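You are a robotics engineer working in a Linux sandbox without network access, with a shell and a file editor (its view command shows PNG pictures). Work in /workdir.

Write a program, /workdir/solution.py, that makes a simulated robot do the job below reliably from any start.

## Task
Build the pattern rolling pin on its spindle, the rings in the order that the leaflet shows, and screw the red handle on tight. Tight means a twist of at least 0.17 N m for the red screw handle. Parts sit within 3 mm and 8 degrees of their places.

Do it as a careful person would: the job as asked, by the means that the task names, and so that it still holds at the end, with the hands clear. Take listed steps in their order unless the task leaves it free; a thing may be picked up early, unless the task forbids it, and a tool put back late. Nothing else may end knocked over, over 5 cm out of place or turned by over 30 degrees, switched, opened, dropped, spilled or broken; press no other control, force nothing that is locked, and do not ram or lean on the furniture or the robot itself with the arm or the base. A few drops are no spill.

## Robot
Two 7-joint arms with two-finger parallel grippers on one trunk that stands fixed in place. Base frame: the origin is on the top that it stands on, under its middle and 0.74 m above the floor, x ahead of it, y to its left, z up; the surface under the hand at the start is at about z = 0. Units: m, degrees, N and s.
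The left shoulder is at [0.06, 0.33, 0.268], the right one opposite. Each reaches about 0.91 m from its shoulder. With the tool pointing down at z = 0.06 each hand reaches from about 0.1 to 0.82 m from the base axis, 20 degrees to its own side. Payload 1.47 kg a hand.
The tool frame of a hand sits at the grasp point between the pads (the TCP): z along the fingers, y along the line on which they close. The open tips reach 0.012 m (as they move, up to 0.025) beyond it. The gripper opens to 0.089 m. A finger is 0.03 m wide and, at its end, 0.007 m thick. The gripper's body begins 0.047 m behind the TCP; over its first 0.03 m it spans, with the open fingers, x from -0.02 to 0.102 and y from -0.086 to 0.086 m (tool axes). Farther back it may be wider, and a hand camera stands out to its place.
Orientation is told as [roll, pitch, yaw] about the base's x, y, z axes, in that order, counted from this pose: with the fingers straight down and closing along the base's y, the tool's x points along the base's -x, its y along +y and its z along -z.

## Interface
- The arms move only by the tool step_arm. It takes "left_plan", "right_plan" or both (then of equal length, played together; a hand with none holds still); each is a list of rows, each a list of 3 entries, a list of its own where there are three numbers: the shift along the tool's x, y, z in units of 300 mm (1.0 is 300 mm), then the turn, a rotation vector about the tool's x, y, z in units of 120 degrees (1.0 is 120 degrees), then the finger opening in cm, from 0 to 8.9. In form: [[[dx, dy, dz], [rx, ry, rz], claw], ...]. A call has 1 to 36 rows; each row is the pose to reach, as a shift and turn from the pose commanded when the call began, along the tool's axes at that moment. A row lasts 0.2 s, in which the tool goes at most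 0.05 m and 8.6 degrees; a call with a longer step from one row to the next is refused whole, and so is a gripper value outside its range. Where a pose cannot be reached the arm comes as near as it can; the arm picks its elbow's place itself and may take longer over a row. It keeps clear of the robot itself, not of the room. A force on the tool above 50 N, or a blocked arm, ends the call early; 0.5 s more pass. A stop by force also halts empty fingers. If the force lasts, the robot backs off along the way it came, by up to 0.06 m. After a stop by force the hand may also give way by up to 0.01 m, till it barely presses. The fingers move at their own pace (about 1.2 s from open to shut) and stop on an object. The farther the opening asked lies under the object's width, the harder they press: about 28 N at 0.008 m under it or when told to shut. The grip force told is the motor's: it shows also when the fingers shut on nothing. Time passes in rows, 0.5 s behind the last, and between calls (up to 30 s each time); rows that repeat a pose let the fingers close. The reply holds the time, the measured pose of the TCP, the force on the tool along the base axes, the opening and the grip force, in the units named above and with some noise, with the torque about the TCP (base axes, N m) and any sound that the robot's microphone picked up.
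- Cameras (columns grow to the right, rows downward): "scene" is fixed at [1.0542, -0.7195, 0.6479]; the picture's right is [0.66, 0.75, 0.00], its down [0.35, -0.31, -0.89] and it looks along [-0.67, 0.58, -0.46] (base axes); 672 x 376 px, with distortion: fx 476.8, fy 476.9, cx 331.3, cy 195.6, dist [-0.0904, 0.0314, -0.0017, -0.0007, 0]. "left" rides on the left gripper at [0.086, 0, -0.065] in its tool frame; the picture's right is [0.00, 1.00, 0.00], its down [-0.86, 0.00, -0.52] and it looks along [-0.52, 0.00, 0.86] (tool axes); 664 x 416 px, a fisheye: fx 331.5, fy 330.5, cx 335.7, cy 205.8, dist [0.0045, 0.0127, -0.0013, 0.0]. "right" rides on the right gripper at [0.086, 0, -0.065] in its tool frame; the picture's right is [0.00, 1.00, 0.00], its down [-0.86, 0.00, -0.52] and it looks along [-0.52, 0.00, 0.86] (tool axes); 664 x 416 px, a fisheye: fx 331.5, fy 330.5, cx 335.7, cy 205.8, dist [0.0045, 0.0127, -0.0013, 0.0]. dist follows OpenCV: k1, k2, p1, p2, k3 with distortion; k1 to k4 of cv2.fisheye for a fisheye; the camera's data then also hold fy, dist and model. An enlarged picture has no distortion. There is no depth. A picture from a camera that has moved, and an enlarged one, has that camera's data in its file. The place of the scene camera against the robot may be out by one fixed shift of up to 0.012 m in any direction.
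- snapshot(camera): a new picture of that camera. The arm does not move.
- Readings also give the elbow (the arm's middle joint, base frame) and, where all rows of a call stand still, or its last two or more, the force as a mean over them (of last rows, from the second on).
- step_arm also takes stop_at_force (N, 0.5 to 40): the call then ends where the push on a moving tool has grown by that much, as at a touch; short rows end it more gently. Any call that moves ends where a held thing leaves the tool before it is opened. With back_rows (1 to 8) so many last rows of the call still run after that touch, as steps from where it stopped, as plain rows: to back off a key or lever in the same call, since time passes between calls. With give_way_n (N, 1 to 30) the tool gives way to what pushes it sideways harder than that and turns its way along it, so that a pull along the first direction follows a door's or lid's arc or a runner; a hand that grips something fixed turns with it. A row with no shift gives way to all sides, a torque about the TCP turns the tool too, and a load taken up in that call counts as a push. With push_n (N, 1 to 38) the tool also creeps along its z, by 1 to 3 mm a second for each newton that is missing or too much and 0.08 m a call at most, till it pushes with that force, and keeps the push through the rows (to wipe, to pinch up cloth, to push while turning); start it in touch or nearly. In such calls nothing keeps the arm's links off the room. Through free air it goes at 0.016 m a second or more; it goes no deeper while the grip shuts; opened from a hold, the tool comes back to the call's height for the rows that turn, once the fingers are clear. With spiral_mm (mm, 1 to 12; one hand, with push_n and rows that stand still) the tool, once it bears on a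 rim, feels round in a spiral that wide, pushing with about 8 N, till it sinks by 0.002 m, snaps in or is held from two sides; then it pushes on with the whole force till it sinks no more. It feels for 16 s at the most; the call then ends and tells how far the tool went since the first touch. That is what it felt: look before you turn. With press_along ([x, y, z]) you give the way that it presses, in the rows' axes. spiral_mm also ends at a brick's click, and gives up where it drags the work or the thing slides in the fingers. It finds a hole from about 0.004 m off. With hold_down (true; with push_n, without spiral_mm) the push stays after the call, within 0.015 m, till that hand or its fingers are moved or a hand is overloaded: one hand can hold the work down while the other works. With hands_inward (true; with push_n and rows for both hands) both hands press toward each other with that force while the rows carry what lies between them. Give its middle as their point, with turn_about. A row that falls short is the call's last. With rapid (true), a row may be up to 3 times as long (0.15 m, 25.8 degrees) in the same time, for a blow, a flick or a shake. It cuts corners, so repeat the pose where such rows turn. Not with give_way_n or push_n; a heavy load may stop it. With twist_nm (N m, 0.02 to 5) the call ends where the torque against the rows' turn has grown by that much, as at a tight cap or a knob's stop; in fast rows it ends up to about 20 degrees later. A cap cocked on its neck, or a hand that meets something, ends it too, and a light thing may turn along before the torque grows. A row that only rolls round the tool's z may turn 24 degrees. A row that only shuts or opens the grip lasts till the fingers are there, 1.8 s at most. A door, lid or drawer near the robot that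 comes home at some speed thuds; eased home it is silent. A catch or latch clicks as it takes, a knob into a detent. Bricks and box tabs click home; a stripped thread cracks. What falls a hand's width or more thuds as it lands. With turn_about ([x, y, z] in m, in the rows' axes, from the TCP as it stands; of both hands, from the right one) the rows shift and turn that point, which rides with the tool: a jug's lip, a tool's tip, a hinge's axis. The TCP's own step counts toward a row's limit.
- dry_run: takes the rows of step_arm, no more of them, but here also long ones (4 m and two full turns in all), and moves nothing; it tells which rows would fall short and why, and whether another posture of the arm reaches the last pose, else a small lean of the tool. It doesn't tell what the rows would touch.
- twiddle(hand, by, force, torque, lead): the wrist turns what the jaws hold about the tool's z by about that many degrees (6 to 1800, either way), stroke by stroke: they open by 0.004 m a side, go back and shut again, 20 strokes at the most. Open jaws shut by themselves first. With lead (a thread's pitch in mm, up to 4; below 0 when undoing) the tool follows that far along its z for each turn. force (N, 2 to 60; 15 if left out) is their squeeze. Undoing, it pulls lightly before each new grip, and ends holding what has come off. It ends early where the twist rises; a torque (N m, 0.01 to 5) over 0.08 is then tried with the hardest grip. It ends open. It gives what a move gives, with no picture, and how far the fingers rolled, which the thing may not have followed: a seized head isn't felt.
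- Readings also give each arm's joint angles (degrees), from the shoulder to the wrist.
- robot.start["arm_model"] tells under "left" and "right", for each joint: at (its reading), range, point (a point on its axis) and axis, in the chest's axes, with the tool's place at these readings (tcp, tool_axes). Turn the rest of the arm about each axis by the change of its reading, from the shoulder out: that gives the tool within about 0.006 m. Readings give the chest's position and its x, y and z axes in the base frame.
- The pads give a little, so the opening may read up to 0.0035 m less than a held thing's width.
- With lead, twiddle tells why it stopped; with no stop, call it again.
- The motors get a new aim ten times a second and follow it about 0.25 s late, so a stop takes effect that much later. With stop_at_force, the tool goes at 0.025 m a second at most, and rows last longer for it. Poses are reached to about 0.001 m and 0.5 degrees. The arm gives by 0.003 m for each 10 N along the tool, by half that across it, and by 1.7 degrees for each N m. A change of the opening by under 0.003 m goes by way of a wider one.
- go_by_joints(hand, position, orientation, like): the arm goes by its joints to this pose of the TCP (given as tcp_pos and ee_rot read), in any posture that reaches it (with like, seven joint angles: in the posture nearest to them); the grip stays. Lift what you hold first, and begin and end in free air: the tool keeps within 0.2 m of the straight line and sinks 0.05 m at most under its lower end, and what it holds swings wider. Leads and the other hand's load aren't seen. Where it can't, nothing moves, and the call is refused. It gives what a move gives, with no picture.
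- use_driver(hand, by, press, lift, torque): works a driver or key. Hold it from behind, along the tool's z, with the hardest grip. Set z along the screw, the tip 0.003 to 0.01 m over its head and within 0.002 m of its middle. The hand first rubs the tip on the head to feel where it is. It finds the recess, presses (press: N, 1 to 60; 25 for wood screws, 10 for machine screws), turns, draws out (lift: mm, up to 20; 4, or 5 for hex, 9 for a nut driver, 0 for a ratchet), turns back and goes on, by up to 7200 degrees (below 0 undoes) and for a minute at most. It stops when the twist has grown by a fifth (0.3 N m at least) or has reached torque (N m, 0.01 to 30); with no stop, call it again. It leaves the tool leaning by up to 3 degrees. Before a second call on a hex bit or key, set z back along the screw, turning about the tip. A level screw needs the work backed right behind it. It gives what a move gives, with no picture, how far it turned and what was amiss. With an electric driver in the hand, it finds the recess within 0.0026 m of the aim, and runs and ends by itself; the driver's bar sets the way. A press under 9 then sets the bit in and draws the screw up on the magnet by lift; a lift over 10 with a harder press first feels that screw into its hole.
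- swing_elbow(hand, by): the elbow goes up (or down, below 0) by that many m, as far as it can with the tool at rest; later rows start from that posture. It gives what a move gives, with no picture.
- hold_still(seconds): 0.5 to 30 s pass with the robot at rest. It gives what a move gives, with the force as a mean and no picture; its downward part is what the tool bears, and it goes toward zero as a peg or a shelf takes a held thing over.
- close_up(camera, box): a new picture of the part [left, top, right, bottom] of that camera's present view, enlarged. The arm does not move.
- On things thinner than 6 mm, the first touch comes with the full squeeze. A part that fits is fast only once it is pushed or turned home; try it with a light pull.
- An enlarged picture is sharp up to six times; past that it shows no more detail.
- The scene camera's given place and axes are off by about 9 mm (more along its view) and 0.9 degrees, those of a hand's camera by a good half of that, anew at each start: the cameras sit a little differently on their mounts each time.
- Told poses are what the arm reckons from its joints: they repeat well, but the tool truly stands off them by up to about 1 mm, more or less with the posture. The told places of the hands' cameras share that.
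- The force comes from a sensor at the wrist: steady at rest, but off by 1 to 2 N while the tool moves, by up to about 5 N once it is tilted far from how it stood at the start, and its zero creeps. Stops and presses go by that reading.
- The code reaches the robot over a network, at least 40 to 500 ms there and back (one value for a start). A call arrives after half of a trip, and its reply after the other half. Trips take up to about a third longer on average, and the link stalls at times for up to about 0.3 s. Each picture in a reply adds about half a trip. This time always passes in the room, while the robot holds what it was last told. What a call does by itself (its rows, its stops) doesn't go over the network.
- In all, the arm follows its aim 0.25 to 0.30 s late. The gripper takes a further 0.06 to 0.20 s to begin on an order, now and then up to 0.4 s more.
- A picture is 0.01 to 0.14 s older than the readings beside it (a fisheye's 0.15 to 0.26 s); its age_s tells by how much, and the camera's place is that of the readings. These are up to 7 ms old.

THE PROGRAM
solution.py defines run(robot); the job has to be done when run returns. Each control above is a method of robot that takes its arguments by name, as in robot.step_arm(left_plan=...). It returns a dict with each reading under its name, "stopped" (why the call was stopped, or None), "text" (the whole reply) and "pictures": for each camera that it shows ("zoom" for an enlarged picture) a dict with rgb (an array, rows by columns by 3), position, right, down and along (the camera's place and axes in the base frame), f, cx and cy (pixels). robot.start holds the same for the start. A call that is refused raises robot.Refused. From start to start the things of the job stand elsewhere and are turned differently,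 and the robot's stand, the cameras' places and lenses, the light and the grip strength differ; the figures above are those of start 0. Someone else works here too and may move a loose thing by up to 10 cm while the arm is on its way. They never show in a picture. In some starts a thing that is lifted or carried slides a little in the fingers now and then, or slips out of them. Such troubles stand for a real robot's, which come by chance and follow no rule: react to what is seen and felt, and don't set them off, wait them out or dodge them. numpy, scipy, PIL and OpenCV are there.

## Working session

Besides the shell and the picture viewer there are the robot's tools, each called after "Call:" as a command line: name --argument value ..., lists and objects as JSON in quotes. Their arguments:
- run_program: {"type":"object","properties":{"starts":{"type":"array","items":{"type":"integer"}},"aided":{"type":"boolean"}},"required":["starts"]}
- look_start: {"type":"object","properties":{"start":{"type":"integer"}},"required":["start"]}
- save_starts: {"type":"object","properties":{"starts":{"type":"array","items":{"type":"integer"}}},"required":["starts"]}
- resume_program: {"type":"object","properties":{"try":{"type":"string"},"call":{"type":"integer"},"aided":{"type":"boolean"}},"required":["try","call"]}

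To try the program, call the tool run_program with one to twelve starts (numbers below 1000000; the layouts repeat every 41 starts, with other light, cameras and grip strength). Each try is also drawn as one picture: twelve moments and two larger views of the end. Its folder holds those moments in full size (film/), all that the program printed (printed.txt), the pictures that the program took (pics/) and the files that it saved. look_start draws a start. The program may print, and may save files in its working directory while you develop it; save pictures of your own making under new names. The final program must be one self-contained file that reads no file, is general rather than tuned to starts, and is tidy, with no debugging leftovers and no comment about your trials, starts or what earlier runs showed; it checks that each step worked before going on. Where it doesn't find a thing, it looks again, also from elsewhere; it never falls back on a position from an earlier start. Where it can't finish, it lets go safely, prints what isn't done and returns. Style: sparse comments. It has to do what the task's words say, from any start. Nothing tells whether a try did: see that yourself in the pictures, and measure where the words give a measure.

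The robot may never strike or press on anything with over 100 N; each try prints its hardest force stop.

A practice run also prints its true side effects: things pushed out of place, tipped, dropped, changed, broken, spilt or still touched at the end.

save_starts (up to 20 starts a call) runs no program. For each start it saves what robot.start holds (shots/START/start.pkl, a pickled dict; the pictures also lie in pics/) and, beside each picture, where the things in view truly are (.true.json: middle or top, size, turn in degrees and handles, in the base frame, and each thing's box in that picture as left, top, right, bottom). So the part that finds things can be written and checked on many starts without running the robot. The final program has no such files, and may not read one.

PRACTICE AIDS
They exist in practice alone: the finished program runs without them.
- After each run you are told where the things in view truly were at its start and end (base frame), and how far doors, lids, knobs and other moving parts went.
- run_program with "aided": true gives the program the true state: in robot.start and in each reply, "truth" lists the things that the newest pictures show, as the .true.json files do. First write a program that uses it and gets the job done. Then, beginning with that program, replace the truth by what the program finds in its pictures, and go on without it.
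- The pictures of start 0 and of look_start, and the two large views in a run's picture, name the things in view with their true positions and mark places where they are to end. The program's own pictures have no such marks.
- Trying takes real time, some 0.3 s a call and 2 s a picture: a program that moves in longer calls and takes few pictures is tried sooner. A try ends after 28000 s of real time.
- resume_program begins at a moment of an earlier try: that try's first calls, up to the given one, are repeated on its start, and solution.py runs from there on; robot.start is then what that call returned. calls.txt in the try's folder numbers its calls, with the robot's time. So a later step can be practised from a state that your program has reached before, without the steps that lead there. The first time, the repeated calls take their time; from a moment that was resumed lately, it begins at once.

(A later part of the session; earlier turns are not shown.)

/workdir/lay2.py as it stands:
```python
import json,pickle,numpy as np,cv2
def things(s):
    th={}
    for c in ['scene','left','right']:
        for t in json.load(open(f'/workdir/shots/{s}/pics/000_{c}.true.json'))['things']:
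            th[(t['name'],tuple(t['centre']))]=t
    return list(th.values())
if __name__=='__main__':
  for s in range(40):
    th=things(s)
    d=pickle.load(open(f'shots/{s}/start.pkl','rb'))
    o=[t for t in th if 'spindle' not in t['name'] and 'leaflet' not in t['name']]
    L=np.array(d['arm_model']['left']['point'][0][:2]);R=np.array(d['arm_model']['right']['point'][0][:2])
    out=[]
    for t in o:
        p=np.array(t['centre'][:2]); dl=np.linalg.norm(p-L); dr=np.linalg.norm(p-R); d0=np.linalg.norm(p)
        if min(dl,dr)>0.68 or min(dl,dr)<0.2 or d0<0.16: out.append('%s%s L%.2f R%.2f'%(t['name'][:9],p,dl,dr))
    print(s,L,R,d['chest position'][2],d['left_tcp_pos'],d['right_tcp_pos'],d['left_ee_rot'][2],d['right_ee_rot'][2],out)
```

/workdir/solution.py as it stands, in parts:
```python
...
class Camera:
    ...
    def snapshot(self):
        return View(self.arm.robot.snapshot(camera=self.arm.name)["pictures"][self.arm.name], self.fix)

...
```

```bash
cd /workdir && ls -la . src dev runs && cat src/a_head.py src/b_body.py
```

```text
.:
total 68
drwxr-xr-x  8 agent agent  4096 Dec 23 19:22 .
drwxr-xr-x 22 root  root   4096 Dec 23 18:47 ..
drwxr-xr-x  2 agent agent  4096 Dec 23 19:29 dev
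-rw-r--r--  1 agent agent  1204 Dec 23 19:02 lay.py
-rw-r--r--  1 agent agent   941 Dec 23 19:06 lay2.py
drwxr-xr-x  2 agent agent  4096 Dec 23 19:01 pics
drwxr-xr-x 11 agent agent  4096 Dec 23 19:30 runs
drwxr-xr-x 42 agent agent  4096 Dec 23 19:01 shots
-rw-r--r--  1 agent agent 28137 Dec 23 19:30 solution.py
drwxr-xr-x  2 agent agent  4096 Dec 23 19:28 src
drwxr-xr-x  3 agent agent  4096 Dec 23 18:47 start0

dev:
total 44
drwxr-xr-x 2 agent agent 4096 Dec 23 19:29 .
drwxr-xr-x 8 agent agent 4096 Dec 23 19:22 ..
-rw-r--r-- 1 agent agent 2721 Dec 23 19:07 base.py
-rw-r--r-- 1 agent agent  872 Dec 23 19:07 e1.py
-rw-r--r-- 1 agent agent 1549 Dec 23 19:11 e2.py
-rw-r--r-- 1 agent agent  475 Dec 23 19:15 e3.py
-rw-r--r-- 1 agent agent 5617 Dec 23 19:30 e4.py
-rw-r--r-- 1 agent agent 2907 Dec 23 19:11 kin.py
-rw-r--r-- 1 agent agent  919 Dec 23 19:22 mock.py
-rw-r--r-- 1 agent agent  748 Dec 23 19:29 mont.py

runs:
total 44
drwxr-xr-x 11 agent agent 4096 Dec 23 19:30 .
drwxr-xr-x  8 agent agent 4096 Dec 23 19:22 ..
drwxr-xr-x  3 agent agent 4096 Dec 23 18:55 002_start1
drwxr-xr-x  4 agent agent 4096 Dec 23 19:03 004_start0
drwxr-xr-x  4 agent agent 4096 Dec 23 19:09 005_start0
drwxr-xr-x  4 agent agent 4096 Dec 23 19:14 006_start0
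drwxr-xr-x  4 agent agent 4096 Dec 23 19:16 007_start30
drwxr-xr-x  4 agent agent 4096 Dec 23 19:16 007_start34
drwxr-xr-x  4 agent agent 4096 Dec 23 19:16 007_start7
drwxr-xr-x  4 agent agent 4096 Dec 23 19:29 008_start37
drwxr-xr-x  4 agent agent 4096 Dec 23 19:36 009_start37

src:
total 36
drwxr-xr-x 2 agent agent 4096 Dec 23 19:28 .
drwxr-xr-x 8 agent agent 4096 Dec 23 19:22 ..
-rw-r--r-- 1 agent agent 2619 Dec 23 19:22 a_head.py
-rw-r--r-- 1 agent agent 7264 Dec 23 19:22 b_body.py
-rw-r--r-- 1 agent agent 8018 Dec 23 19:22 c_arm.py
-rw-r--r-- 1 agent agent 1267 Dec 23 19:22 d_grasp.py
-rw-r--r-- 1 agent agent 3352 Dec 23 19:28 e_view.py
"""Builds the pattern rolling pin: reads the leaflet, threads the parts on the spindle, screws the handle on."""
import cv2
import numpy as np
from scipy import ndimage, optimize
from scipy.spatial.transform import Rotation

UP = np.array([0.0, 0.0, 1.0])
TOOL_DOWN = np.diag([-1.0, 1.0, -1.0])

RINGS = ("green", "yellow", "red", "blue", "brown")
SIZES = {"spacer": (0.018, 0.010), "disc": (0.024, 0.010), "handle": (0.012, 0.055)}  # radius, height
SIZES.update({ring: (0.0275, 0.018) for ring in RINGS})
HOLE = 0.0133
CORE_RADIUS = 0.0212
SHAFT = 0.012
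FOOT_RADIUS, FOOT_Z, SHOULDER_Z, TIP_Z = 0.024, 0.077, 0.217, 0.233
SHEET_WIDTH, SHEET_DEPTH, SHEET_HEIGHT = 0.42, 0.193, 0.265

PALM = 0.047
PAD_HALF_WIDTH = 0.016
WIDE = 0.089


class Trouble(Exception):
    """A step did not work; it may be tried again."""


class Stuck(Exception):
    """The job cannot be finished."""


# ---------------------------------------------------------------- geometry

def turn(axis, angle):
    angle = np.asarray(angle, float)
    i, j = {"x": (1, 2), "y": (2, 0), "z": (0, 1)}[axis]
    R = np.zeros(angle.shape + (3, 3))
    R[..., 3 - i - j, 3 - i - j] = 1
    R[..., i, i] = R[..., j, j] = np.cos(angle)
    R[..., j, i], R[..., i, j] = np.sin(angle), -np.sin(angle)
    return R


def tool_axes(yaw, tilt=0.0):
    """The fingers point down; a tilt above zero raises the camera's side."""
    return turn("z", yaw) @ TOOL_DOWN @ turn("y", tilt)


def norm(v):
    return np.linalg.norm(v, axis=-1)


def unit(v):
    return v / (norm(v)[..., None] + 1e-12)


def wrap(angle, period=2 * np.pi):
    return (angle + period / 2) % period - period / 2


def at(xy, z):
    return np.array([xy[0], xy[1], z], float)


def heading(angle):
    return np.stack([np.cos(angle), np.sin(angle), np.zeros_like(angle)], -1)


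def steps(first, last, step):
    """Angles in degrees from first to last, as radians."""
    return np.radians(np.arange(first, last + step / 2, step))


def outside(*gaps):
    """Signed distance from a solid, given the gaps along its perpendicular directions."""
    return np.sqrt(sum(np.maximum(g, 0) ** 2 for g in gaps)) + np.minimum(np.max(gaps, axis=0), 0)


def from_post(P, xy, radius, top):
    return outside(np.hypot(P[..., 0] - xy[0], P[..., 1] - xy[1]) - radius, P[..., 2] - top)


def from_box(P, middle, yaw, half):
    return outside(*np.moveaxis(np.abs((P - middle) @ turn("z", yaw)) - half, -1, 0))


def from_rod(P, a, b, radius):
    a, way = np.array(a), np.subtract(b, a)
    along = np.clip((P - a) @ way / (way @ way), 0, 1)
    return norm(P - a - along[..., None] * way) - radius


# ---------------------------------------------------------------- the robot's body and the room

def beads(radius, *corners):
    points = [corners[0]]
    for a, b in zip(corners, corners[1:]):
        points += list(np.linspace(a, b, int(np.ceil(norm(np.subtract(b, a)) / 0.04)) + 1)[1:])
    return np.array([(*p, radius) for p in points])


LINK_BALLS = [
    beads(0.050, (0, 0, -0.23), (0, 0, 0), (0, 0.03, 0)),
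    beads(0.048, (0, 0.075, 0), (0, 0.075, 0.11), (0, 0, 0.13), (0, 0, 0.19)),
    beads(0.048, (0, 0, 0.22), (0.0525, 0, 0.293), (0.0525, -0.03, 0.293)),
    beads(0.046, (0, -0.075, 0), (-0.0775, -0.075, 0.07), (-0.0775, 0, 0.08), (-0.0775, 0, 0.2)),
    beads(0.038, (0, 0, -0.14), (0, -0.055, -0.06), (0, -0.055, 0)),
    beads(0.042, (0, 0, 0), (-0.076, 0, 0), (-0.076, 0, 0.097)),
]


def finger_reach(width):
    """How far the fingertips stand beyond the TCP; the linkage pushes them out as it shuts."""
    return np.sqrt(0.0547 ** 2 - (width / 2 - 0.0095) ** 2) - 0.030


def hand_balls(width):
    tip, y = finger_reach(width), width / 2
    balls = [(0.092, 0, -0.077, 0.022), (0.06, 0, -0.105, 0.012), (0, 0, -0.074, 0.028)]
    for s in (-1, 1):
        balls += [(x, s * (y + 0.004), tip - 0.004, 0.004) for x in (-0.012, 0, 0.012)]
        balls += [(x, s * (y + 0.007), tip - z, 0.009) for x in (-0.007, 0.007) for z in (0.016, 0.03)]
        balls += [(0, s * (y + 0.016), tip - 0.048, 0.018), (0, s * (y + 0.028), tip - 0.068, 0.016),
                  (0, s * 0.025, -0.074, 0.029), (0, s * 0.018, -0.11, 0.037), (0, s * 0.048, -0.155, 0.013),
                  (-0.051, s * 0.012, -0.083, 0.019), (-0.051, s * 0.012, -0.108, 0.019)]
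    return np.array(balls)


class Kinematics:
    def __init__(self, model, chest):
        self.limits = np.radians(model["range"])
        points, axes = np.array(model["point"] + [model["tcp"]]), unit(np.array(model["axis"]))
        for i in range(6, -1, -1):
            back = Rotation.from_rotvec(-axes[i] * np.radians(model["at"][i])).as_matrix()
            points[i + 1:] = (points[i + 1:] - points[i]) @ back.T + points[i]
            axes[i + 1:] = axes[i + 1:] @ back.T
        self.sign = np.sign(axes.sum(1))
        self.shoulder = points[0] + chest
        self.upper, self.fore, self.wrist, self.tool = np.diff(points[[0, 3, 4, 6, 7]], axis=0) * [1, 0, 1]

    def frames(self, q):
        q, R, axes = q * self.sign, np.eye(3), []
        for i, axis in enumerate("zyzyzyz"):
            R = R @ turn(axis, q[..., i])
            axes.append(R)
        elbow = self.shoulder + axes[2] @ self.upper
        wrist = elbow + axes[3] @ self.fore
        tcp = wrist + axes[5] @ self.wrist + axes[6] @ self.tool
        axes[6] = axes[6] * [-1, -1, 1]
        return [self.shoulder] * 3 + [elbow, wrist, wrist, tcp], axes

    def pose(self, q):
        origins, axes = self.frames(q)
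        return origins[6], axes[6]

    def balls(self, q, hand):
        """Middles, radii and link numbers of the balls that cover the arm."""
        groups = [g * [1, self.sign[0], 1, 1] for g in LINK_BALLS] + [hand]
        middles = [o[..., None, :] + g[:, :3] @ np.swapaxes(R, -1, -2) for g, o, R in zip(groups, *self.frames(q))]
        links = np.repeat(np.arange(7), [len(g) for g in groups])
        return np.concatenate(middles, -2), np.concatenate(groups)[:, 3], links

    def solve(self, p, R, q7=steps(-165, 165, 3)):
        """All postures that reach a pose, for the given angles of the last joint."""
        R7, q7 = R * [-1, -1, 1], np.asarray(q7) * self.sign[6]
        R6 = R7 @ turn("z", -q7)
        span = p - R7 @ self.tool - R6 @ self.wrist - self.shoulder
        a, b = norm(self.upper), norm(self.fore)
        found = []
        with np.errstate(invalid="ignore"):
            q4 = np.arccos((norm(span) ** 2 - a * a - b * b) / (2 * a * b))
            q4 += np.arctan2(*self.upper[::2]) - np.arctan2(*self.fore[::2])
            span4, span6 = self.upper @ turn("y", q4) + self.fore, np.einsum("nji,nj->ni", R6, span)
            roll = np.arcsin(-span6[:, 1] / span4[:, 0])
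            for q5 in (roll, np.pi - roll):
                q6 = np.arctan2(span4[:, 0] * np.cos(q5), span4[:, 2]) - np.arctan2(span6[:, 0], span6[:, 2])
                R3 = R6 @ turn("y", -q6) @ turn("z", -q5) @ turn("y", -q4)
                for s in (1, -1):
                    q1, q3 = np.arctan2(s * R3[:, 1, 2], s * R3[:, 0, 2]), np.arctan2(s * R3[:, 2, 1], -s * R3[:, 2, 0])
                    found.append(np.c_[q1, s * np.arccos(np.clip(R3[:, 2, 2], -1, 1)), q3, q4, q5, q6, q7])
        q = wrap(np.concatenate(found) * self.sign)
        return q[self.slack(q) > np.radians(6)]

    def slack(self, q):
        return np.minimum(q - self.limits[:, 0], self.limits[:, 1] - q).min(-1)

    def follow(self, q, p, R):
        """The posture for a nearby pose that changes q least, or None."""
        found = self.solve(p, R, q[6] + steps(-60, 60, 1))
        if not len(found):
            return None
        best = found[norm(found - q).argmin()]
        return best if np.abs(best - q).max() < 1.0 else None


class Part:
    def __init__(self, kind, xy, yaw=0.0):
        self.kind, self.xy, self.yaw = kind, np.array(xy[:2], float), yaw
        self.radius, self.height = SIZES[kind]


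class Room:
    def __init__(self):
        self.spindle = self.spindle_yaw = self.leaflet = self.wall = None
        self.spindle_top = TIP_Z
        self.parts = []

    def from_spindle(self, P):
        xy, yaw = self.spindle, self.spindle_yaw
        return np.min([from_post(P, xy, 0.009, self.spindle_top), from_post(P, xy, 0.028, self.spindle_top - 0.016),
                       from_box(P, at(xy, 0), yaw, (0.036, 0.036, 0.062)),
                       from_box(P, at(xy, 0), yaw, (0.062, 0.047, 0.012))], axis=0)

    def from_leaflet(self, P):
        x, y, z = np.moveaxis((P - at(self.leaflet, 0)) @ turn("z", self.leaflet[2]), -1, 0)
        face = (z * SHEET_DEPTH - y * SHEET_HEIGHT) / np.hypot(SHEET_DEPTH, SHEET_HEIGHT)
        return outside(np.abs(x) - SHEET_WIDTH / 2, np.max([face, z - SHEET_HEIGHT, y - SHEET_DEPTH], axis=0))

    @staticmethod
    def from_mast(P):
        return np.min([from_post(P, (0, 0), 0.051, 0.07), from_box(P, (-0.015, 0, 0.085), 0.0, (0.088, 0.027, 0.012)),
                       from_rod(P, (0, 0, 0.1), (-0.1, 0, 0.9), 0.03),
                       from_box(P, (-0.08, 0, 1.0), 0.0, (0.14, 0.12, 0.16))], axis=0)

    def gap(self, P, radii, skip=()):
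        """Free room round balls at P, beyond a margin that suits each obstacle."""
        gaps = [self.from_mast(P) - 0.003]
        if self.spindle is not None and "spindle" not in skip:
            gaps.append(self.from_spindle(P) - 0.003)
        if self.leaflet is not None:
            gaps.append(self.from_leaflet(P) - 0.012)
        if self.wall is not None:
            gaps.append(self.wall[1] - P @ self.wall[0] - 0.012)
        gap = np.min(gaps, axis=0)
        low = P[..., 2] < 0.15
        for part in self.parts:
            if part not in skip:
                radius = 0.017 if part.kind == "handle" else part.radius
                gap[low] = np.minimum(gap[low], from_post(P[low], part.xy, radius, part.height) - 0.002)
        return gap - radii
```

```bash
cd /workdir && cat src/c_arm.py src/d_grasp.py src/e_view.py dev/e4.py dev/mock.py
```

```text
# ---------------------------------------------------------------- moving an arm

class Arm:
    def __init__(self, robot, name, room):
        self.robot, self.name, self.room = robot, name, room
        start = robot.start
        self.kin = Kinematics(start["arm_model"][name], start["chest position"])
        self.other = None
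        self.load = np.zeros((0, 4))
        self.opening = WIDE
        self.read(start)
        self.aim_p, self.aim_R = self.p, self.R

    def read(self, reply):
        value = lambda key: np.array(reply[f"{self.name}_{key}"], float)
        self.reply = reply
        self.p, self.q, self.width = value("tcp_pos"), np.radians(value("joint angles")), float(value("grip_width"))
        self.R = Rotation.from_euler("xyz", value("ee_rot"), degrees=True).as_matrix() @ TOOL_DOWN
        self.force, self.torque = value("contact_force"), value("torque")
        return reply

    def hand(self, width=None):
        return np.r_[hand_balls(self.width if width is None else width), self.load]

    def clearance(self, Q, width=None, skip=()):
        """The least free room of each posture; below zero it is too tight."""
        P, radii, link = self.kin.balls(np.atleast_2d(Q), self.hand(width))
        moving = link > 0
        gap = self.room.gap(P[:, moving], (radii + 0.008 * (link < 6))[moving], skip).min(1)
        gap = np.minimum(gap, (P[..., 2] - radii + np.where(radii > 0.0105, -0.005, 0.03))[:, moving].min(1))

        def between(A, ra, B, rb):
            square = (A * A).sum(-1)[..., None] + (B * B).sum(-1)[..., None, :] - 2 * A @ np.swapaxes(B, -1, -2)
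            return (np.sqrt(np.maximum(square, 0)) - ra[:, None] - rb).min((1, 2))

        near, far = link < 2, link > 3
        gap = np.minimum(gap, between(P[:, far], radii[far], P[:, near], radii[near]) - 0.006)
        near, far = (link == 2) | (link == 3), link == 6
        gap = np.minimum(gap, between(P[:, far], radii[far], P[:, near], radii[near]))
        theirs, their_radii, _ = self.other.kin.balls(self.other.q, self.other.hand())
        if "other" in skip:
            theirs, their_radii = theirs[:12], their_radii[:12]
        return np.minimum(gap, between(P[:, moving], radii[moving], theirs, their_radii) - 0.015)

    def awkwardness(self, Q):
        """Prefers a high elbow, joints away from their ends, a bent wrist and little travel."""
        elbow = self.kin.frames(Q)[0][3]
        return (8 * (0.57 - elbow[..., 2]) + 3 * np.maximum(0.4 - self.kin.slack(Q), 0)
                + 3 * np.maximum(0.35 - np.abs(Q[..., 5]), 0) + 0.15 * norm(Q - self.q)
                + 0.15 * np.abs(Q[..., 2]) + 0.25 * np.abs(Q[..., 4]))

    def posture(self, poses, width=None, skip=(), free=()):
        """The best (cost, posture) at the first pose from which the other poses can be reached in a straight line."""
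        Q = self.kin.solve(*poses[0])
        if not len(Q):
            return None
        cost = self.awkwardness(Q)
        order = cost.argsort()[:60]
        Q, cost = Q[order], cost[order]
        gap = self.clearance(Q, width, skip)
        cost = (cost + 30 * np.maximum(0.03 - gap, 0))[gap > 0]
        best = None
        for i in cost.argsort()[:8]:
            track = [Q[gap > 0][i]]
            for pose in poses[1:]:
                if track[-1] is not None:
                    track.append(self.kin.follow(track[-1], *pose))
            if track[-1] is None:
                continue
            least = self.clearance(np.array(track), width, (*skip, *free)).min()
            total = self.awkwardness(np.array(track)).max() + 30 * max(0.03 - min(least, gap[gap > 0][i]), 0)
            if least > 0 and (best is None or total < best[0]):
                best = total, track[0]
        return best

    def route(self, goal):
        """Postures that lead to the goal along straight lines in joint space."""
        def lifted(q):
            p, R = self.kin.pose(q)
            found = [q]
            while found[-1] is not None and p[2] < 0.36:
                p = p + 0.05 * UP
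                found.append(self.kin.follow(found[-1], p, R))
            return [q for q in found if q is not None]

        known = {}

        def free(a, b):
            key = a.tobytes(), b.tobytes()
            if key not in known:
                Q = np.linspace(a, b, int(norm(b - a) / 0.03) + 2)
                away = np.minimum(norm(Q - self.q), norm(Q - goal))
                wanted = np.minimum(least + 0.04 * away, margin)
                known[key] = (self.clearance(Q[::6]) > wanted[::6]).all() and (self.clearance(Q) > wanted).all()
            return known[key]

        least = min(self.clearance([self.q, goal]).min(), 0.01) - 0.003
        rng = np.random.default_rng(0)
        ups, downs = lifted(self.q), lifted(goal)
        for margin, spread, count in ((0.02, 0, 0), (0.02, 0.35, 60), (0.008, 0.35, 60), (0.008, 0.8, 300)):
            ways = [[self.q, a, b, goal] for a in ups for b in downs]
            for _ in range(count):
                a, b = ups[rng.integers(len(ups))], downs[rng.integers(len(downs))]
                via = a + (b - a) * rng.uniform(0.1, 0.9, 7) + rng.normal(0, spread, 7) * [1, 1, 1, 1, 0.5, 0.7, 1]
                if self.kin.slack(via) > 0.15:
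                    ways.append([self.q, a, via, b, goal])
            for way in sorted(ways, key=lambda w: norm(np.diff(w, axis=0)).sum() + 0.1 * len({id(q) for q in w})):
                legs = [(a, b) for a, b in zip(way, way[1:]) if a is not b]
                if all(free(a, b) for a, b in legs):
                    return [b for _, b in legs]
        raise Trouble(f"no free way for the {self.name} arm")

    def travel(self, goal):
        last = self.q
        for corner in self.route(goal):
            count = int(np.ceil(np.abs((corner - last) * [1, 1, 1, 1, 1, 0.7, 0.25]).max() / 0.7))
            for q in np.linspace(last, corner, count + 1)[1:]:
                p, R = self.kin.pose(q)
                angles = Rotation.from_matrix(R @ TOOL_DOWN).as_euler("xyz", degrees=True)
                try:
                    reply = self.read(self.robot.go_by_joints(hand=self.name, position=p.tolist(),
                                                              orientation=angles.tolist(), like=np.degrees(q).tolist()))
                except self.robot.Refused as refusal:
                    raise Trouble(f"the {self.name} arm refuses: {refusal}")
                self.aim_p, self.aim_R = (self.p, self.R) if reply["stopped"] else (p, R)
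                if reply["stopped"]:
                    raise Trouble(reply["stopped"])
            last = corner

    def move(self, p=None, R=None, opening=None, pace=0.03, rest=0, **options):
        """A straight move of the tool; tells whether it got there."""
        p, R = self.aim_p if p is None else p, self.aim_R if R is None else R
        self.opening = self.opening if opening is None else float(np.clip(opening, 0, WIDE))
        way = p - self.aim_p
        shift, spin = way @ self.aim_R, Rotation.from_matrix(self.aim_R.T @ R).as_rotvec(degrees=True)
        count = int(min(max(norm(shift) / pace, norm(spin) / 8) + 1, 36 - rest))
        shares = np.minimum(np.arange(1, count + rest + 1) / count, 1)
        rows = [[(shift * s / 0.3).tolist(), (spin * s / 120).tolist(), round(self.opening * 100, 3)] for s in shares]
        try:
            reply = self.read(self.robot.step_arm(**{f"{self.name}_plan": rows}, **options))
        except self.robot.Refused as refusal:
            raise Trouble(f"the {self.name} arm refuses: {refusal}")
        whole = not reply["stopped"] and not any("out of reach" in key for key in reply)
        if whole and not {"push_n", "give_way_n"} & set(options):
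            self.aim_p, self.aim_R = p, R
        elif "row's line" in (reply["stopped"] or "") and norm(spin) < 0.1:
            self.aim_p = self.aim_p + unit(way) * (unit(way) @ (self.p - self.aim_p))
        else:
            self.aim_p, self.aim_R = self.p, self.R
        return whole


def grip_pose(part, yaw, tilt):
    R = tool_axes(yaw, tilt)
    tip = finger_reach(2 * part.radius)
    if part.kind == "handle":
        return at(part.xy, 0.038) - R @ [0, 0, tip - 0.016], R
    side = -1 if tilt >= 0 else 1
    inset = min(PAD_HALF_WIDTH, 0.22 * part.height / max(np.tan(abs(tilt)), 1e-6))
    corner = at(part.xy, 0.0015) - side * inset * heading(yaw)
    return corner - R @ [side * PAD_HALF_WIDTH, 0, tip], R


def plan_grip(arm, part, tilts, skip=(), hover=0.06):
    width = 2 * part.radius + 0.018
    hand = hand_balls(width)
    options = []
    for tilt in tilts:
        yaws = steps(0, 350, 10)
        if part.kind == "handle":
            yaws = part.yaw + steps(0, 270, 90)
        for yaw in yaws:
            p, R = grip_pose(part, yaw, tilt)
            P = p + hand[:, :3] @ R.T + np.linspace(0, hover, 4)[:, None, None] * UP
            gap = arm.room.gap(P, hand[:, 3], (part, *skip)).min()
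            if gap > 0:
                found = arm.posture([(p + hover * UP, R), (p + hover / 2 * UP, R), (p, R)], width, (part, *skip))
                if found:
                    options.append((found[0] + abs(tilt) + 60 * max(0.012 - gap, 0), found[1], yaw, tilt, gap))
    return min(options, key=lambda o: o[0], default=None)

# ---------------------------------------------------------------- pictures

class View:
    """A picture with its camera; the fix is the camera's shift and turn on its mount, in its own axes."""

    def __init__(self, picture, fix=np.zeros(6)):
        self.picture, self.rgb = picture, picture.get("rgb")
        axes = np.array([picture["right"], picture["down"], picture["along"]], float).T
        self.eye = np.array(picture["position"]) + axes @ fix[:3]
        self.axes = axes @ Rotation.from_rotvec(fix[3:]).as_matrix()

    def project(self, P):
        """Pixels of points; far outside of the picture for those behind the camera or beyond its lens."""
        lens = self.picture
        x, y, z = np.moveaxis((P - self.eye) @ self.axes, -1, 0)
        r = np.hypot(x, y) + 1e-12
        angle = np.arctan2(r, z)
        if lens.get("model") == "fisheye":
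            scale = angle * np.polyval([*lens["dist"][::-1], 1], angle ** 2) / r
            x, y, limit = x * scale, y * scale, 1.12
        else:
            x, y, limit = x / np.maximum(z, 1e-6), y / np.maximum(z, 1e-6), 1.35
            if "dist" in lens:
                k1, k2, p1, p2, k3 = lens["dist"]
                r2, limit = x * x + y * y, 0.9
                gain = np.polyval([k3, k2, k1, 1], r2)
                x, y = x * gain + 2 * p1 * x * y + p2 * (r2 + 2 * x * x), y * gain + 2 * p2 * x * y + p1 * (r2 + 2 * y * y)
        pixels = np.stack([lens["f"] * x + lens["cx"], lens.get("fy", lens["f"]) * y + lens["cy"]], -1)
        return np.where((angle < limit)[..., None], pixels, -1e4)

    def shows(self, P, border=0):
        pixels = self.project(P)
        return ((pixels >= border) & (pixels <= np.array(self.rgb.shape[1::-1]) - 1 - border)).all(-1)

    def sample(self, P, image=None):
        """Colours at a two-dimensional array of points."""
        pixels = self.project(P).astype(np.float32)
        image = self.rgb.astype(np.float32) if image is None else image
        return cv2.remap(image, pixels[..., 0], pixels[..., 1], cv2.INTER_LINEAR, borderMode=cv2.BORDER_REPLICATE)

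    def onto(self, P, z):
        """Where the lines of sight through P meet the height z."""
        return self.eye + (P - self.eye) * ((z - self.eye[2]) / (P[..., 2] - self.eye[2]))[..., None]


class Camera:
    def __init__(self, arm):
        self.arm, self.fix = arm, np.zeros(6)
        self.lens = arm.robot.start["pictures"][arm.name]
        view = View(self.lens)
        self.mount_p, self.mount_R = (view.eye - arm.p) @ arm.R, arm.R.T @ view.axes

    def at_pose(self, p, R):
        right, down, along = (R @ self.mount_R).T
        return View({**self.lens, "position": p + R @ self.mount_p, "right": right, "down": down, "along": along}, self.fix)

    def snapshot(self):
        return View(self.arm.robot.snapshot(camera=self.arm.name)["pictures"][self.arm.name], self.fix)

    def close_up(self, middle, radius):
        now = self.at_pose(self.arm.p, self.arm.R)
        size = np.array(now.rgb.shape[1::-1])
        half = np.clip(self.lens["f"] * radius / norm(middle - now.eye), 45, size[1] / 2)
        pixel = np.clip(now.project(middle), half, size - half)
        reply = self.arm.robot.close_up(camera=self.arm.name, box=[*map(float, pixel - half), *map(float, pixel + half)])
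        return View(reply["pictures"]["zoom"], self.fix)

import pickle
np.set_printoptions(precision=4,suppress=True,linewidth=200)
def kind_of(n):
    for k in ('spacer','disc','handle')+RINGS:
        if k in n: return k
def true_room(th,room):
    room.parts=[]
    for t in th:
        if 'spindle' in t['name']:
            room.spindle=np.array(t['centre'][:2]);room.spindle_yaw=np.radians(t['yaw'])
            n=heading(room.spindle_yaw+np.pi/2);room.wall=(n,n[:2]@room.spindle+0.55)
        elif 'leaflet' in t['name']:
            y=np.radians(t['yaw']);room.leaflet=np.r_[np.array(t['centre'][:2])-0.0965*heading(y+np.pi/2)[:2],y]
        else: room.parts.append(Part(kind_of(t['name']),t['centre'],np.radians(t['yaw'])))
    if room.leaflet is None: room.leaflet=np.r_[room.spindle+[0.2,0.27],0]
class Log:
    def __init__(s,robot): s.r=robot;s.start=robot.start;s.Refused=robot.Refused;s.n=0;s.log={};s.truth=robot.start.get('truth')
    def __getattr__(s,name):
        def f(**kw):
            s.n+=1
            r=getattr(s.r,name)(**kw);s.truth=r.get('truth')
            s.log[s.n]=(name,kw,r)
            ex={k:v for k,v in r.items() if not k.startswith(('left_','right_','chest','text','clock','truth','pictures','left joints','right joints')) and v is not None}
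            if ex and name not in('close_up','snapshot'): print('   #',s.n,name,ex)
            if name=='go_by_joints':
                d=np.array(r[kw['hand']+'_joint angles'])-kw['like']
                if abs(d).max()>5: print('   #',s.n,'like off',d.round())
            return r
        return f
def show(A,tag):
    print(tag,'t',A.reply['clock'],'p',A.p,'err',((A.p-A.aim_p)*1000).round(1),'F',A.force,'T',A.torque,'w',A.width,A.reply[A.name+'_grip_force'],'q',np.degrees(A.q).round())
def park(arm):
    room=arm.room
    work=np.array([at(xy,z) for xy in [p.xy for p in room.parts]+[room.spindle] for z in (0.1,0.3,0.5)])
    work=np.r_[work,(work+arm.other.kin.shoulder)/2+0.2*UP]
    Q=np.concatenate([arm.kin.solve(at(arm.kin.shoulder,z)+r*heading(a),tool_axes(a+y),steps(-150,150,10)) for z in (0.45,0.58) for r in (0.22,0.32) for a in steps(-90,90,15) for y in steps(0,270,90)])
    Q=Q[arm.awkwardness(Q)<2.5]
    P,radii,link=arm.kin.balls(Q,arm.hand())
    away=norm(P[:,link>2][:,::4,None]-work).min((1,2))
    cost=0.3*arm.awkwardness(Q)+0.2*norm(Q-arm.q)-12*np.minimum(away,0.3)+60*np.maximum(0.025-arm.clearance(Q),0)
    arm.travel(Q[cost.argmin()])
def run(robot):
    robot=Log(robot)
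    try: job(robot)
    finally: pickle.dump(robot.log,open('log.pkl','wb'))
def job(robot):
    room=Room();true_room(robot.truth,room)
    A=Arm(robot,'right',room);B=Arm(robot,'left',room);A.other=B;B.other=A
    cam=Camera(A)
    def tr(*names):
        print('     TRUE',[(t['name'],t['centre'],t['yaw'],t['tilt']) for t in robot.truth if norm(np.array(t['centre'][:2])-room.spindle)<0.04 and any(n in t['name'] for n in names)])
    park(B);show(B,'park')
    level=FOOT_Z
    def one(n,kind,level):
        part=[p for p in room.parts if p.kind==kind][0]
        cost,q,yaw,tilt,gap=plan_grip(A,part,[0])
        print('==',kind,part.xy,cost)
        A.travel(q);A.move(opening=2*part.radius+0.018,rest=1)
        cam.close_up(at(part.xy,part.height),0.055)
        p,R=grip_pose(part,yaw,0)
        A.move(p,R,pace=0.012);show(A,'down')
        A.move(opening=2*part.radius-0.012);show(A,'shut')
        room.parts.remove(part)
        off=(at(part.xy,0)-p)@R;rel=part.yaw-yaw
        A.move(p+0.06*UP,rest=1)
        cam.close_up(A.p+R@off+part.height*UP,0.035)
        A.load=np.array([[*(off+[x,0,-0.008]),0.012] for x in (-part.radius+0.012,part.radius-0.012)])
        def pose(z,y): 
            R=tool_axes(y);return at(room.spindle,z)-R@off,R
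        opts=[]
        for y in room.spindle_yaw-rel+steps(0,270,90):
            f=A.posture([pose(0.275,y),pose(0.22,y),pose(0.165,y)],free=('spindle',))
            if f: opts.append((*f,y))
        _,q,y=min(opts,key=lambda o:o[0])
        A.travel(q);A.move(rest=1);show(A,'over')
        cam.close_up(at(room.spindle,0.262),0.06);tr(kind,'spindle')
        A.move(*pose(0.238,y))
        if kind=='handle': return pose,y,off
        end=max(level-0.002,TIP_Z-PALM+0.004-off[2])
        A.move(*pose(end,y),pace=0.01,stop_at_force=6);show(A,'in')
        if n==0:
            A.move(*pose(0.185,y));p0,R0=A.aim_p,A.aim_R
            for d in (0.001,0.002,0.003,0.004,0,-0.001,-0.002,-0.003,-0.004,0):
                A.move(p0+[d,0,0],rest=2);show(A,' dx %.3f'%d);print('      mean',A.reply.get('right_mean force'))
            for d in (3,6,9,12,0,-3,-6,-9,-12,0):
                A.move(p0,turn('z',np.radians(d))@R0,rest=2);show(A,' da %.0f'%d)
                if abs(d)==12: cam.snapshot();tr(kind,'spindle')
            A.move(*pose(end,y))
        A.move(opening=2*part.radius+0.012);A.load=np.zeros((0,4))
        A.move(at(A.aim_p,0.28),rest=1)
        level+=part.height
        cam.close_up(at(room.spindle,(level+0.233)/2),0.06);tr(kind,'spindle')
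    for n,kind in enumerate(['green','spacer','yellow','spacer','red','spacer','blue','spacer','brown','disc','handle']):
        for k in range(3):
            try: res=one(n,kind,level);break
            except Trouble as e:
                print('TROUBLE',e);A.load=np.zeros((0,4));A.move(A.p+0.03*UP,opening=0.08,rest=3);robot.snapshot(camera='scene');true_room(robot.truth,room)
                room.parts=[p for p in room.parts if norm(p.xy-room.spindle)>0.02]
        level+=SIZES[kind][1]
    pose,y,off=res
    A.move(*pose(0.215,y),pace=0.005,stop_at_force=4);show(A,'touch');print(A.p[2]-off[2])
    cam.snapshot();tr('handle','disc','spindle')
import pickle,sys,time,json
sys.path.insert(0,'/workdir')
from lay2 import things
def kind_of(n):
    for k in ('spacer','disc','handle')+RINGS:
        if k in n: return k
class Mock:
    class Refused(Exception): pass
    def __init__(s,n): s.start=pickle.load(open(f'/workdir/shots/{n}/start.pkl','rb'))
def true_room(th,room=None):
    room=room or Room()
    for t in th:
        if 'spindle' in t['name']:
            room.spindle=np.array(t['centre'][:2]);room.spindle_yaw=np.radians(t['yaw'])
            n=heading(room.spindle_yaw+np.pi/2);room.wall=(n,n[:2]@room.spindle+0.55)
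        elif 'leaflet' in t['name']:
            y=np.radians(t['yaw']);room.leaflet=np.r_[np.array(t['centre'][:2])-0.0965*heading(y+np.pi/2)[:2],y]
        else: room.parts.append(Part(kind_of(t['name']),t['centre'],np.radians(t['yaw'])))
    if room.leaflet is None: room.leaflet=np.r_[room.spindle+[0.2,0.27],0]
    return room
```

```bash
cd /workdir && tail -12 runs/009_start37/calls.txt; ls runs/009_start37 runs/009_start37/pics | head -40; cat lay2.py dev/mont.py; tail -20 runs/009_start37/printed.txt
```

```text
230 281.9 s close_up
231 283.8 s step_arm
232 285.2 s step_arm
233 286.6 s step_arm
234 286.6 s close_up
235 288.0 s go_by_joints
236 289.3 s go_by_joints
237 290.3 s step_arm
238 290.4 s close_up
239 291.5 s step_arm
240 293.0 s step_arm
241 293.1 s snapshot
runs/009_start37:
calls.txt
film
film.png
log.pkl
pics
printed.txt
solution.py

runs/009_start37/pics:
000_left.json
000_left.png
000_right.json
000_right.png
000_scene.json
000_scene.png
012_zoom.json
012_zoom.png
017_zoom.json
017_zoom.png
021_scene.json
021_scene.png
027_zoom.json
027_zoom.png
032_zoom.json
032_zoom.png
036_zoom.json
036_zoom.png
058_right.json
058_right.png
065_right.json
065_right.png
071_zoom.json
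071_zoom.png
075_zoom.json
075_zoom.png
080_zoom.json
080_zoom.png
085_zoom.json
085_zoom.png
import json,pickle,numpy as np,cv2
def things(s):
    th={}
    for c in ['scene','left','right']:
        for t in json.load(open(f'/workdir/shots/{s}/pics/000_{c}.true.json'))['things']:
            th[(t['name'],tuple(t['centre']))]=t
    return list(th.values())
if __name__=='__main__':
  for s in range(40):
    th=things(s)
    d=pickle.load(open(f'shots/{s}/start.pkl','rb'))
    o=[t for t in th if 'spindle' not in t['name'] and 'leaflet' not in t['name']]
    L=np.array(d['arm_model']['left']['point'][0][:2]);R=np.array(d['arm_model']['right']['point'][0][:2])
    out=[]
    for t in o:
        p=np.array(t['centre'][:2]); dl=np.linalg.norm(p-L); dr=np.linalg.norm(p-R); d0=np.linalg.norm(p)
        if min(dl,dr)>0.68 or min(dl,dr)<0.2 or d0<0.16: out.append('%s%s L%.2f R%.2f'%(t['name'][:9],p,dl,dr))
    print(s,L,R,d['chest position'][2],d['left_tcp_pos'],d['right_tcp_pos'],d['left_ee_rot'][2],d['right_ee_rot'][2],out)
import sys,cv2,numpy as np,glob
def mont(files,cols,h,out='/workdir/pics/m.png',label=True):
    ims=[]
    for f in files:
        im=cv2.imread(f) if isinstance(f,str) else f
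        im=cv2.resize(im,None,fx=h/im.shape[0],fy=h/im.shape[0],interpolation=cv2.INTER_AREA)
        if isinstance(f,str) and label: cv2.putText(im,f.split('/')[-1][:-4],(3,14),0,.45,(255,0,255),1)
        ims.append(im)
    w=max(i.shape[1] for i in ims)
    ims=[np.pad(i,((0,0),(0,w-i.shape[1]),(0,0))) for i in ims]
    ims+=[ims[0]*0]*(-len(ims)%cols)
    cv2.imwrite(out,np.vstack([np.hstack(ims[i:i+cols]) for i in range(0,len(ims),cols)]))
if __name__=='__main__':
    mont(sum([sorted(glob.glob(a)) for a in sys.argv[3:]],[]),int(sys.argv[1]),int(sys.argv[2]))
     TRUE [('brown cross ring', [0.401, -0.07, 0.279], 178.0, 0), ('square spindle', [0.4, -0.07, 0.123], -2.0, 0)]
   # 206 step_arm {'stopped': "stopped in row 6 (right hand): the force on the tool changed by as much as was asked; the commanded pose now lies on the row's line, as far along as the tool got", 'stopped in row 6 (right hand)': "the force on the tool changed by as much as was asked; the commanded pose now lies on the row's line, as far along as the tool got"}
in t 253.9 p [ 0.4003 -0.0702  0.2172] err [ 0.3 -0.2 -0. ] F [-0.1  0.3  0.5] T [-0.03 -0.02 -0.01] w 0.055 27.6 q [  42.   -7.   -5.  126.   -1.   61. -118.]
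     TRUE [('brown cross ring', [0.4, -0.07, 0.197], 178.0, 0), ('square spindle', [0.4, -0.07, 0.123], -2.0, 0)]
== disc [ 0.504 -0.06 ] 1.7915789656923136
down t 262.5 p [ 0.5039 -0.0602  0.0246] err [-0.1 -0.2  0.4] F [-0.3 -0.1  0.3] T [ 0.02 -0.05 -0.01] w 0.0667 0.1 q [  19.   28.   13.  117.  -10.   36. -111.]
shut t 263.9 p [ 0.5037 -0.0602  0.0245] err [-0.3 -0.2  0.3] F [-0.5 -0.2  0.5] T [ 0.03 -0.08 -0.01] w 0.0476 28.0 q [  19.   28.   13.  117.  -10.   36. -111.]
over t 269.9 p [ 0.4006 -0.0695  0.2991] err [ 0.6  0.5 -0.1] F [ 0.   0.1 -0.3] T [-0.01  0.   -0.01] w 0.0476 28.6 q [  26.  -10.   10.  116.    2.   74. -105.]
     TRUE [('wooden end disc', [0.4, -0.069, 0.28], 88.0, 0), ('square spindle', [0.4, -0.07, 0.123], -2.0, 0)]
in t 272.9 p [ 0.4006 -0.0697  0.2306] err [0.6 0.3 1.4] F [-0.4 -0.6  3. ] T [ 0.07 -0.03 -0.01] w 0.0476 28.3 q [  26.   -8.   10.  125.    2.   63. -105.]
     TRUE [('wooden end disc', [0.4, -0.07, 0.211], 88.0, 0), ('square spindle', [0.4, -0.07, 0.123], -2.0, 0)]
== handle [0.445 0.04 ] 1.0597418516960302
down t 283.8 p [0.4447 0.0403 0.0465] err [-0.3  0.3 -0.1] F [ 0.  -0.4  0. ] T [ 0.06 -0.02 -0.02] w 0.0417 0.1 q [ 31.  27.  13. 113. -10.  40. -72.]
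shut t 285.2 p [0.4446 0.0403 0.0465] err [-0.4  0.3 -0.1] F [ 0.1 -0.4  0.2] T [ 0.06  0.03 -0.01] w 0.0242 27.9 q [ 31.  27.  14. 113. -10.  40. -72.]
over t 290.3 p [ 0.3994 -0.0696  0.3217] err [-0.6  0.4  0.1] F [ 0.  -0.2 -0.3] T [ 0.04  0.   -0.01] w 0.0242 27.7 q [ 33. -10.   4. 112.   1.  78. -51.]
     TRUE [('red screw handle', [0.399, -0.071, 0.303], 178.0, 0), ('square spindle', [0.4, -0.07, 0.123], -2.0, 0)]
   # 241 step_arm {'stopped': "stopped in row 5 (right hand): the force on the tool changed by as much as was asked; the commanded pose now lies on the row's line, as far along as the tool got", 'stopped in row 5 (right hand)': "the force on the tool changed by as much as was asked; the commanded pose now lies on the row's line, as far along as the tool got"}
touch t 293.0 p [ 0.3998 -0.0695  0.2706] err [-0.2  0.5 -0. ] F [0.2 0.1 0.7] T [ 0.1  -0.09  0.  ] w 0.0242 27.7 q [ 33.  -9.   4. 120.   1.  69. -51.]
0.22395715966386814
     TRUE [('wooden end disc', [0.4, -0.07, 0.211], 88.0, 0), ('red screw handle', [0.4, -0.07, 0.252], 178.0, 0), ('square spindle', [0.4, -0.07, 0.123], -2.0, 0)]
```

```bash
cd /workdir && cat > dev/s1.py <<'EOF'
def run(robot):
    def sh(r,tag):
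        print(tag, r['clock'], r['right_tcp_pos'], r['right_ee_rot'], r['right_contact_force'], r['right_torque'], r['right_grip_width'], r['right_grip_force'], r['right_joint angles'][6])
        print('    ',{k:v for k,v in r.items() if not k.startswith(('left_','right_','chest','text','clock','truth','pictures','arm_model')) and v is not None})
        s=robot.snapshot(camera='scene')
        print('    ',[(t['name'],t['centre'],t['yaw'],t['tilt']) for t in s['truth'] if 'handle' in t['name'] or 'spindle' in t['name']])
    sh(robot.start,'start')
    for i in range(8):
        r=robot.twiddle(hand='right',by=360,lead=2.0,torque=0.25,force=20)
        sh(r,'tw')
        if i==0: print(r['text'])
EOF
cp dev/s1.py solution.py
```

```text
(no output)
```

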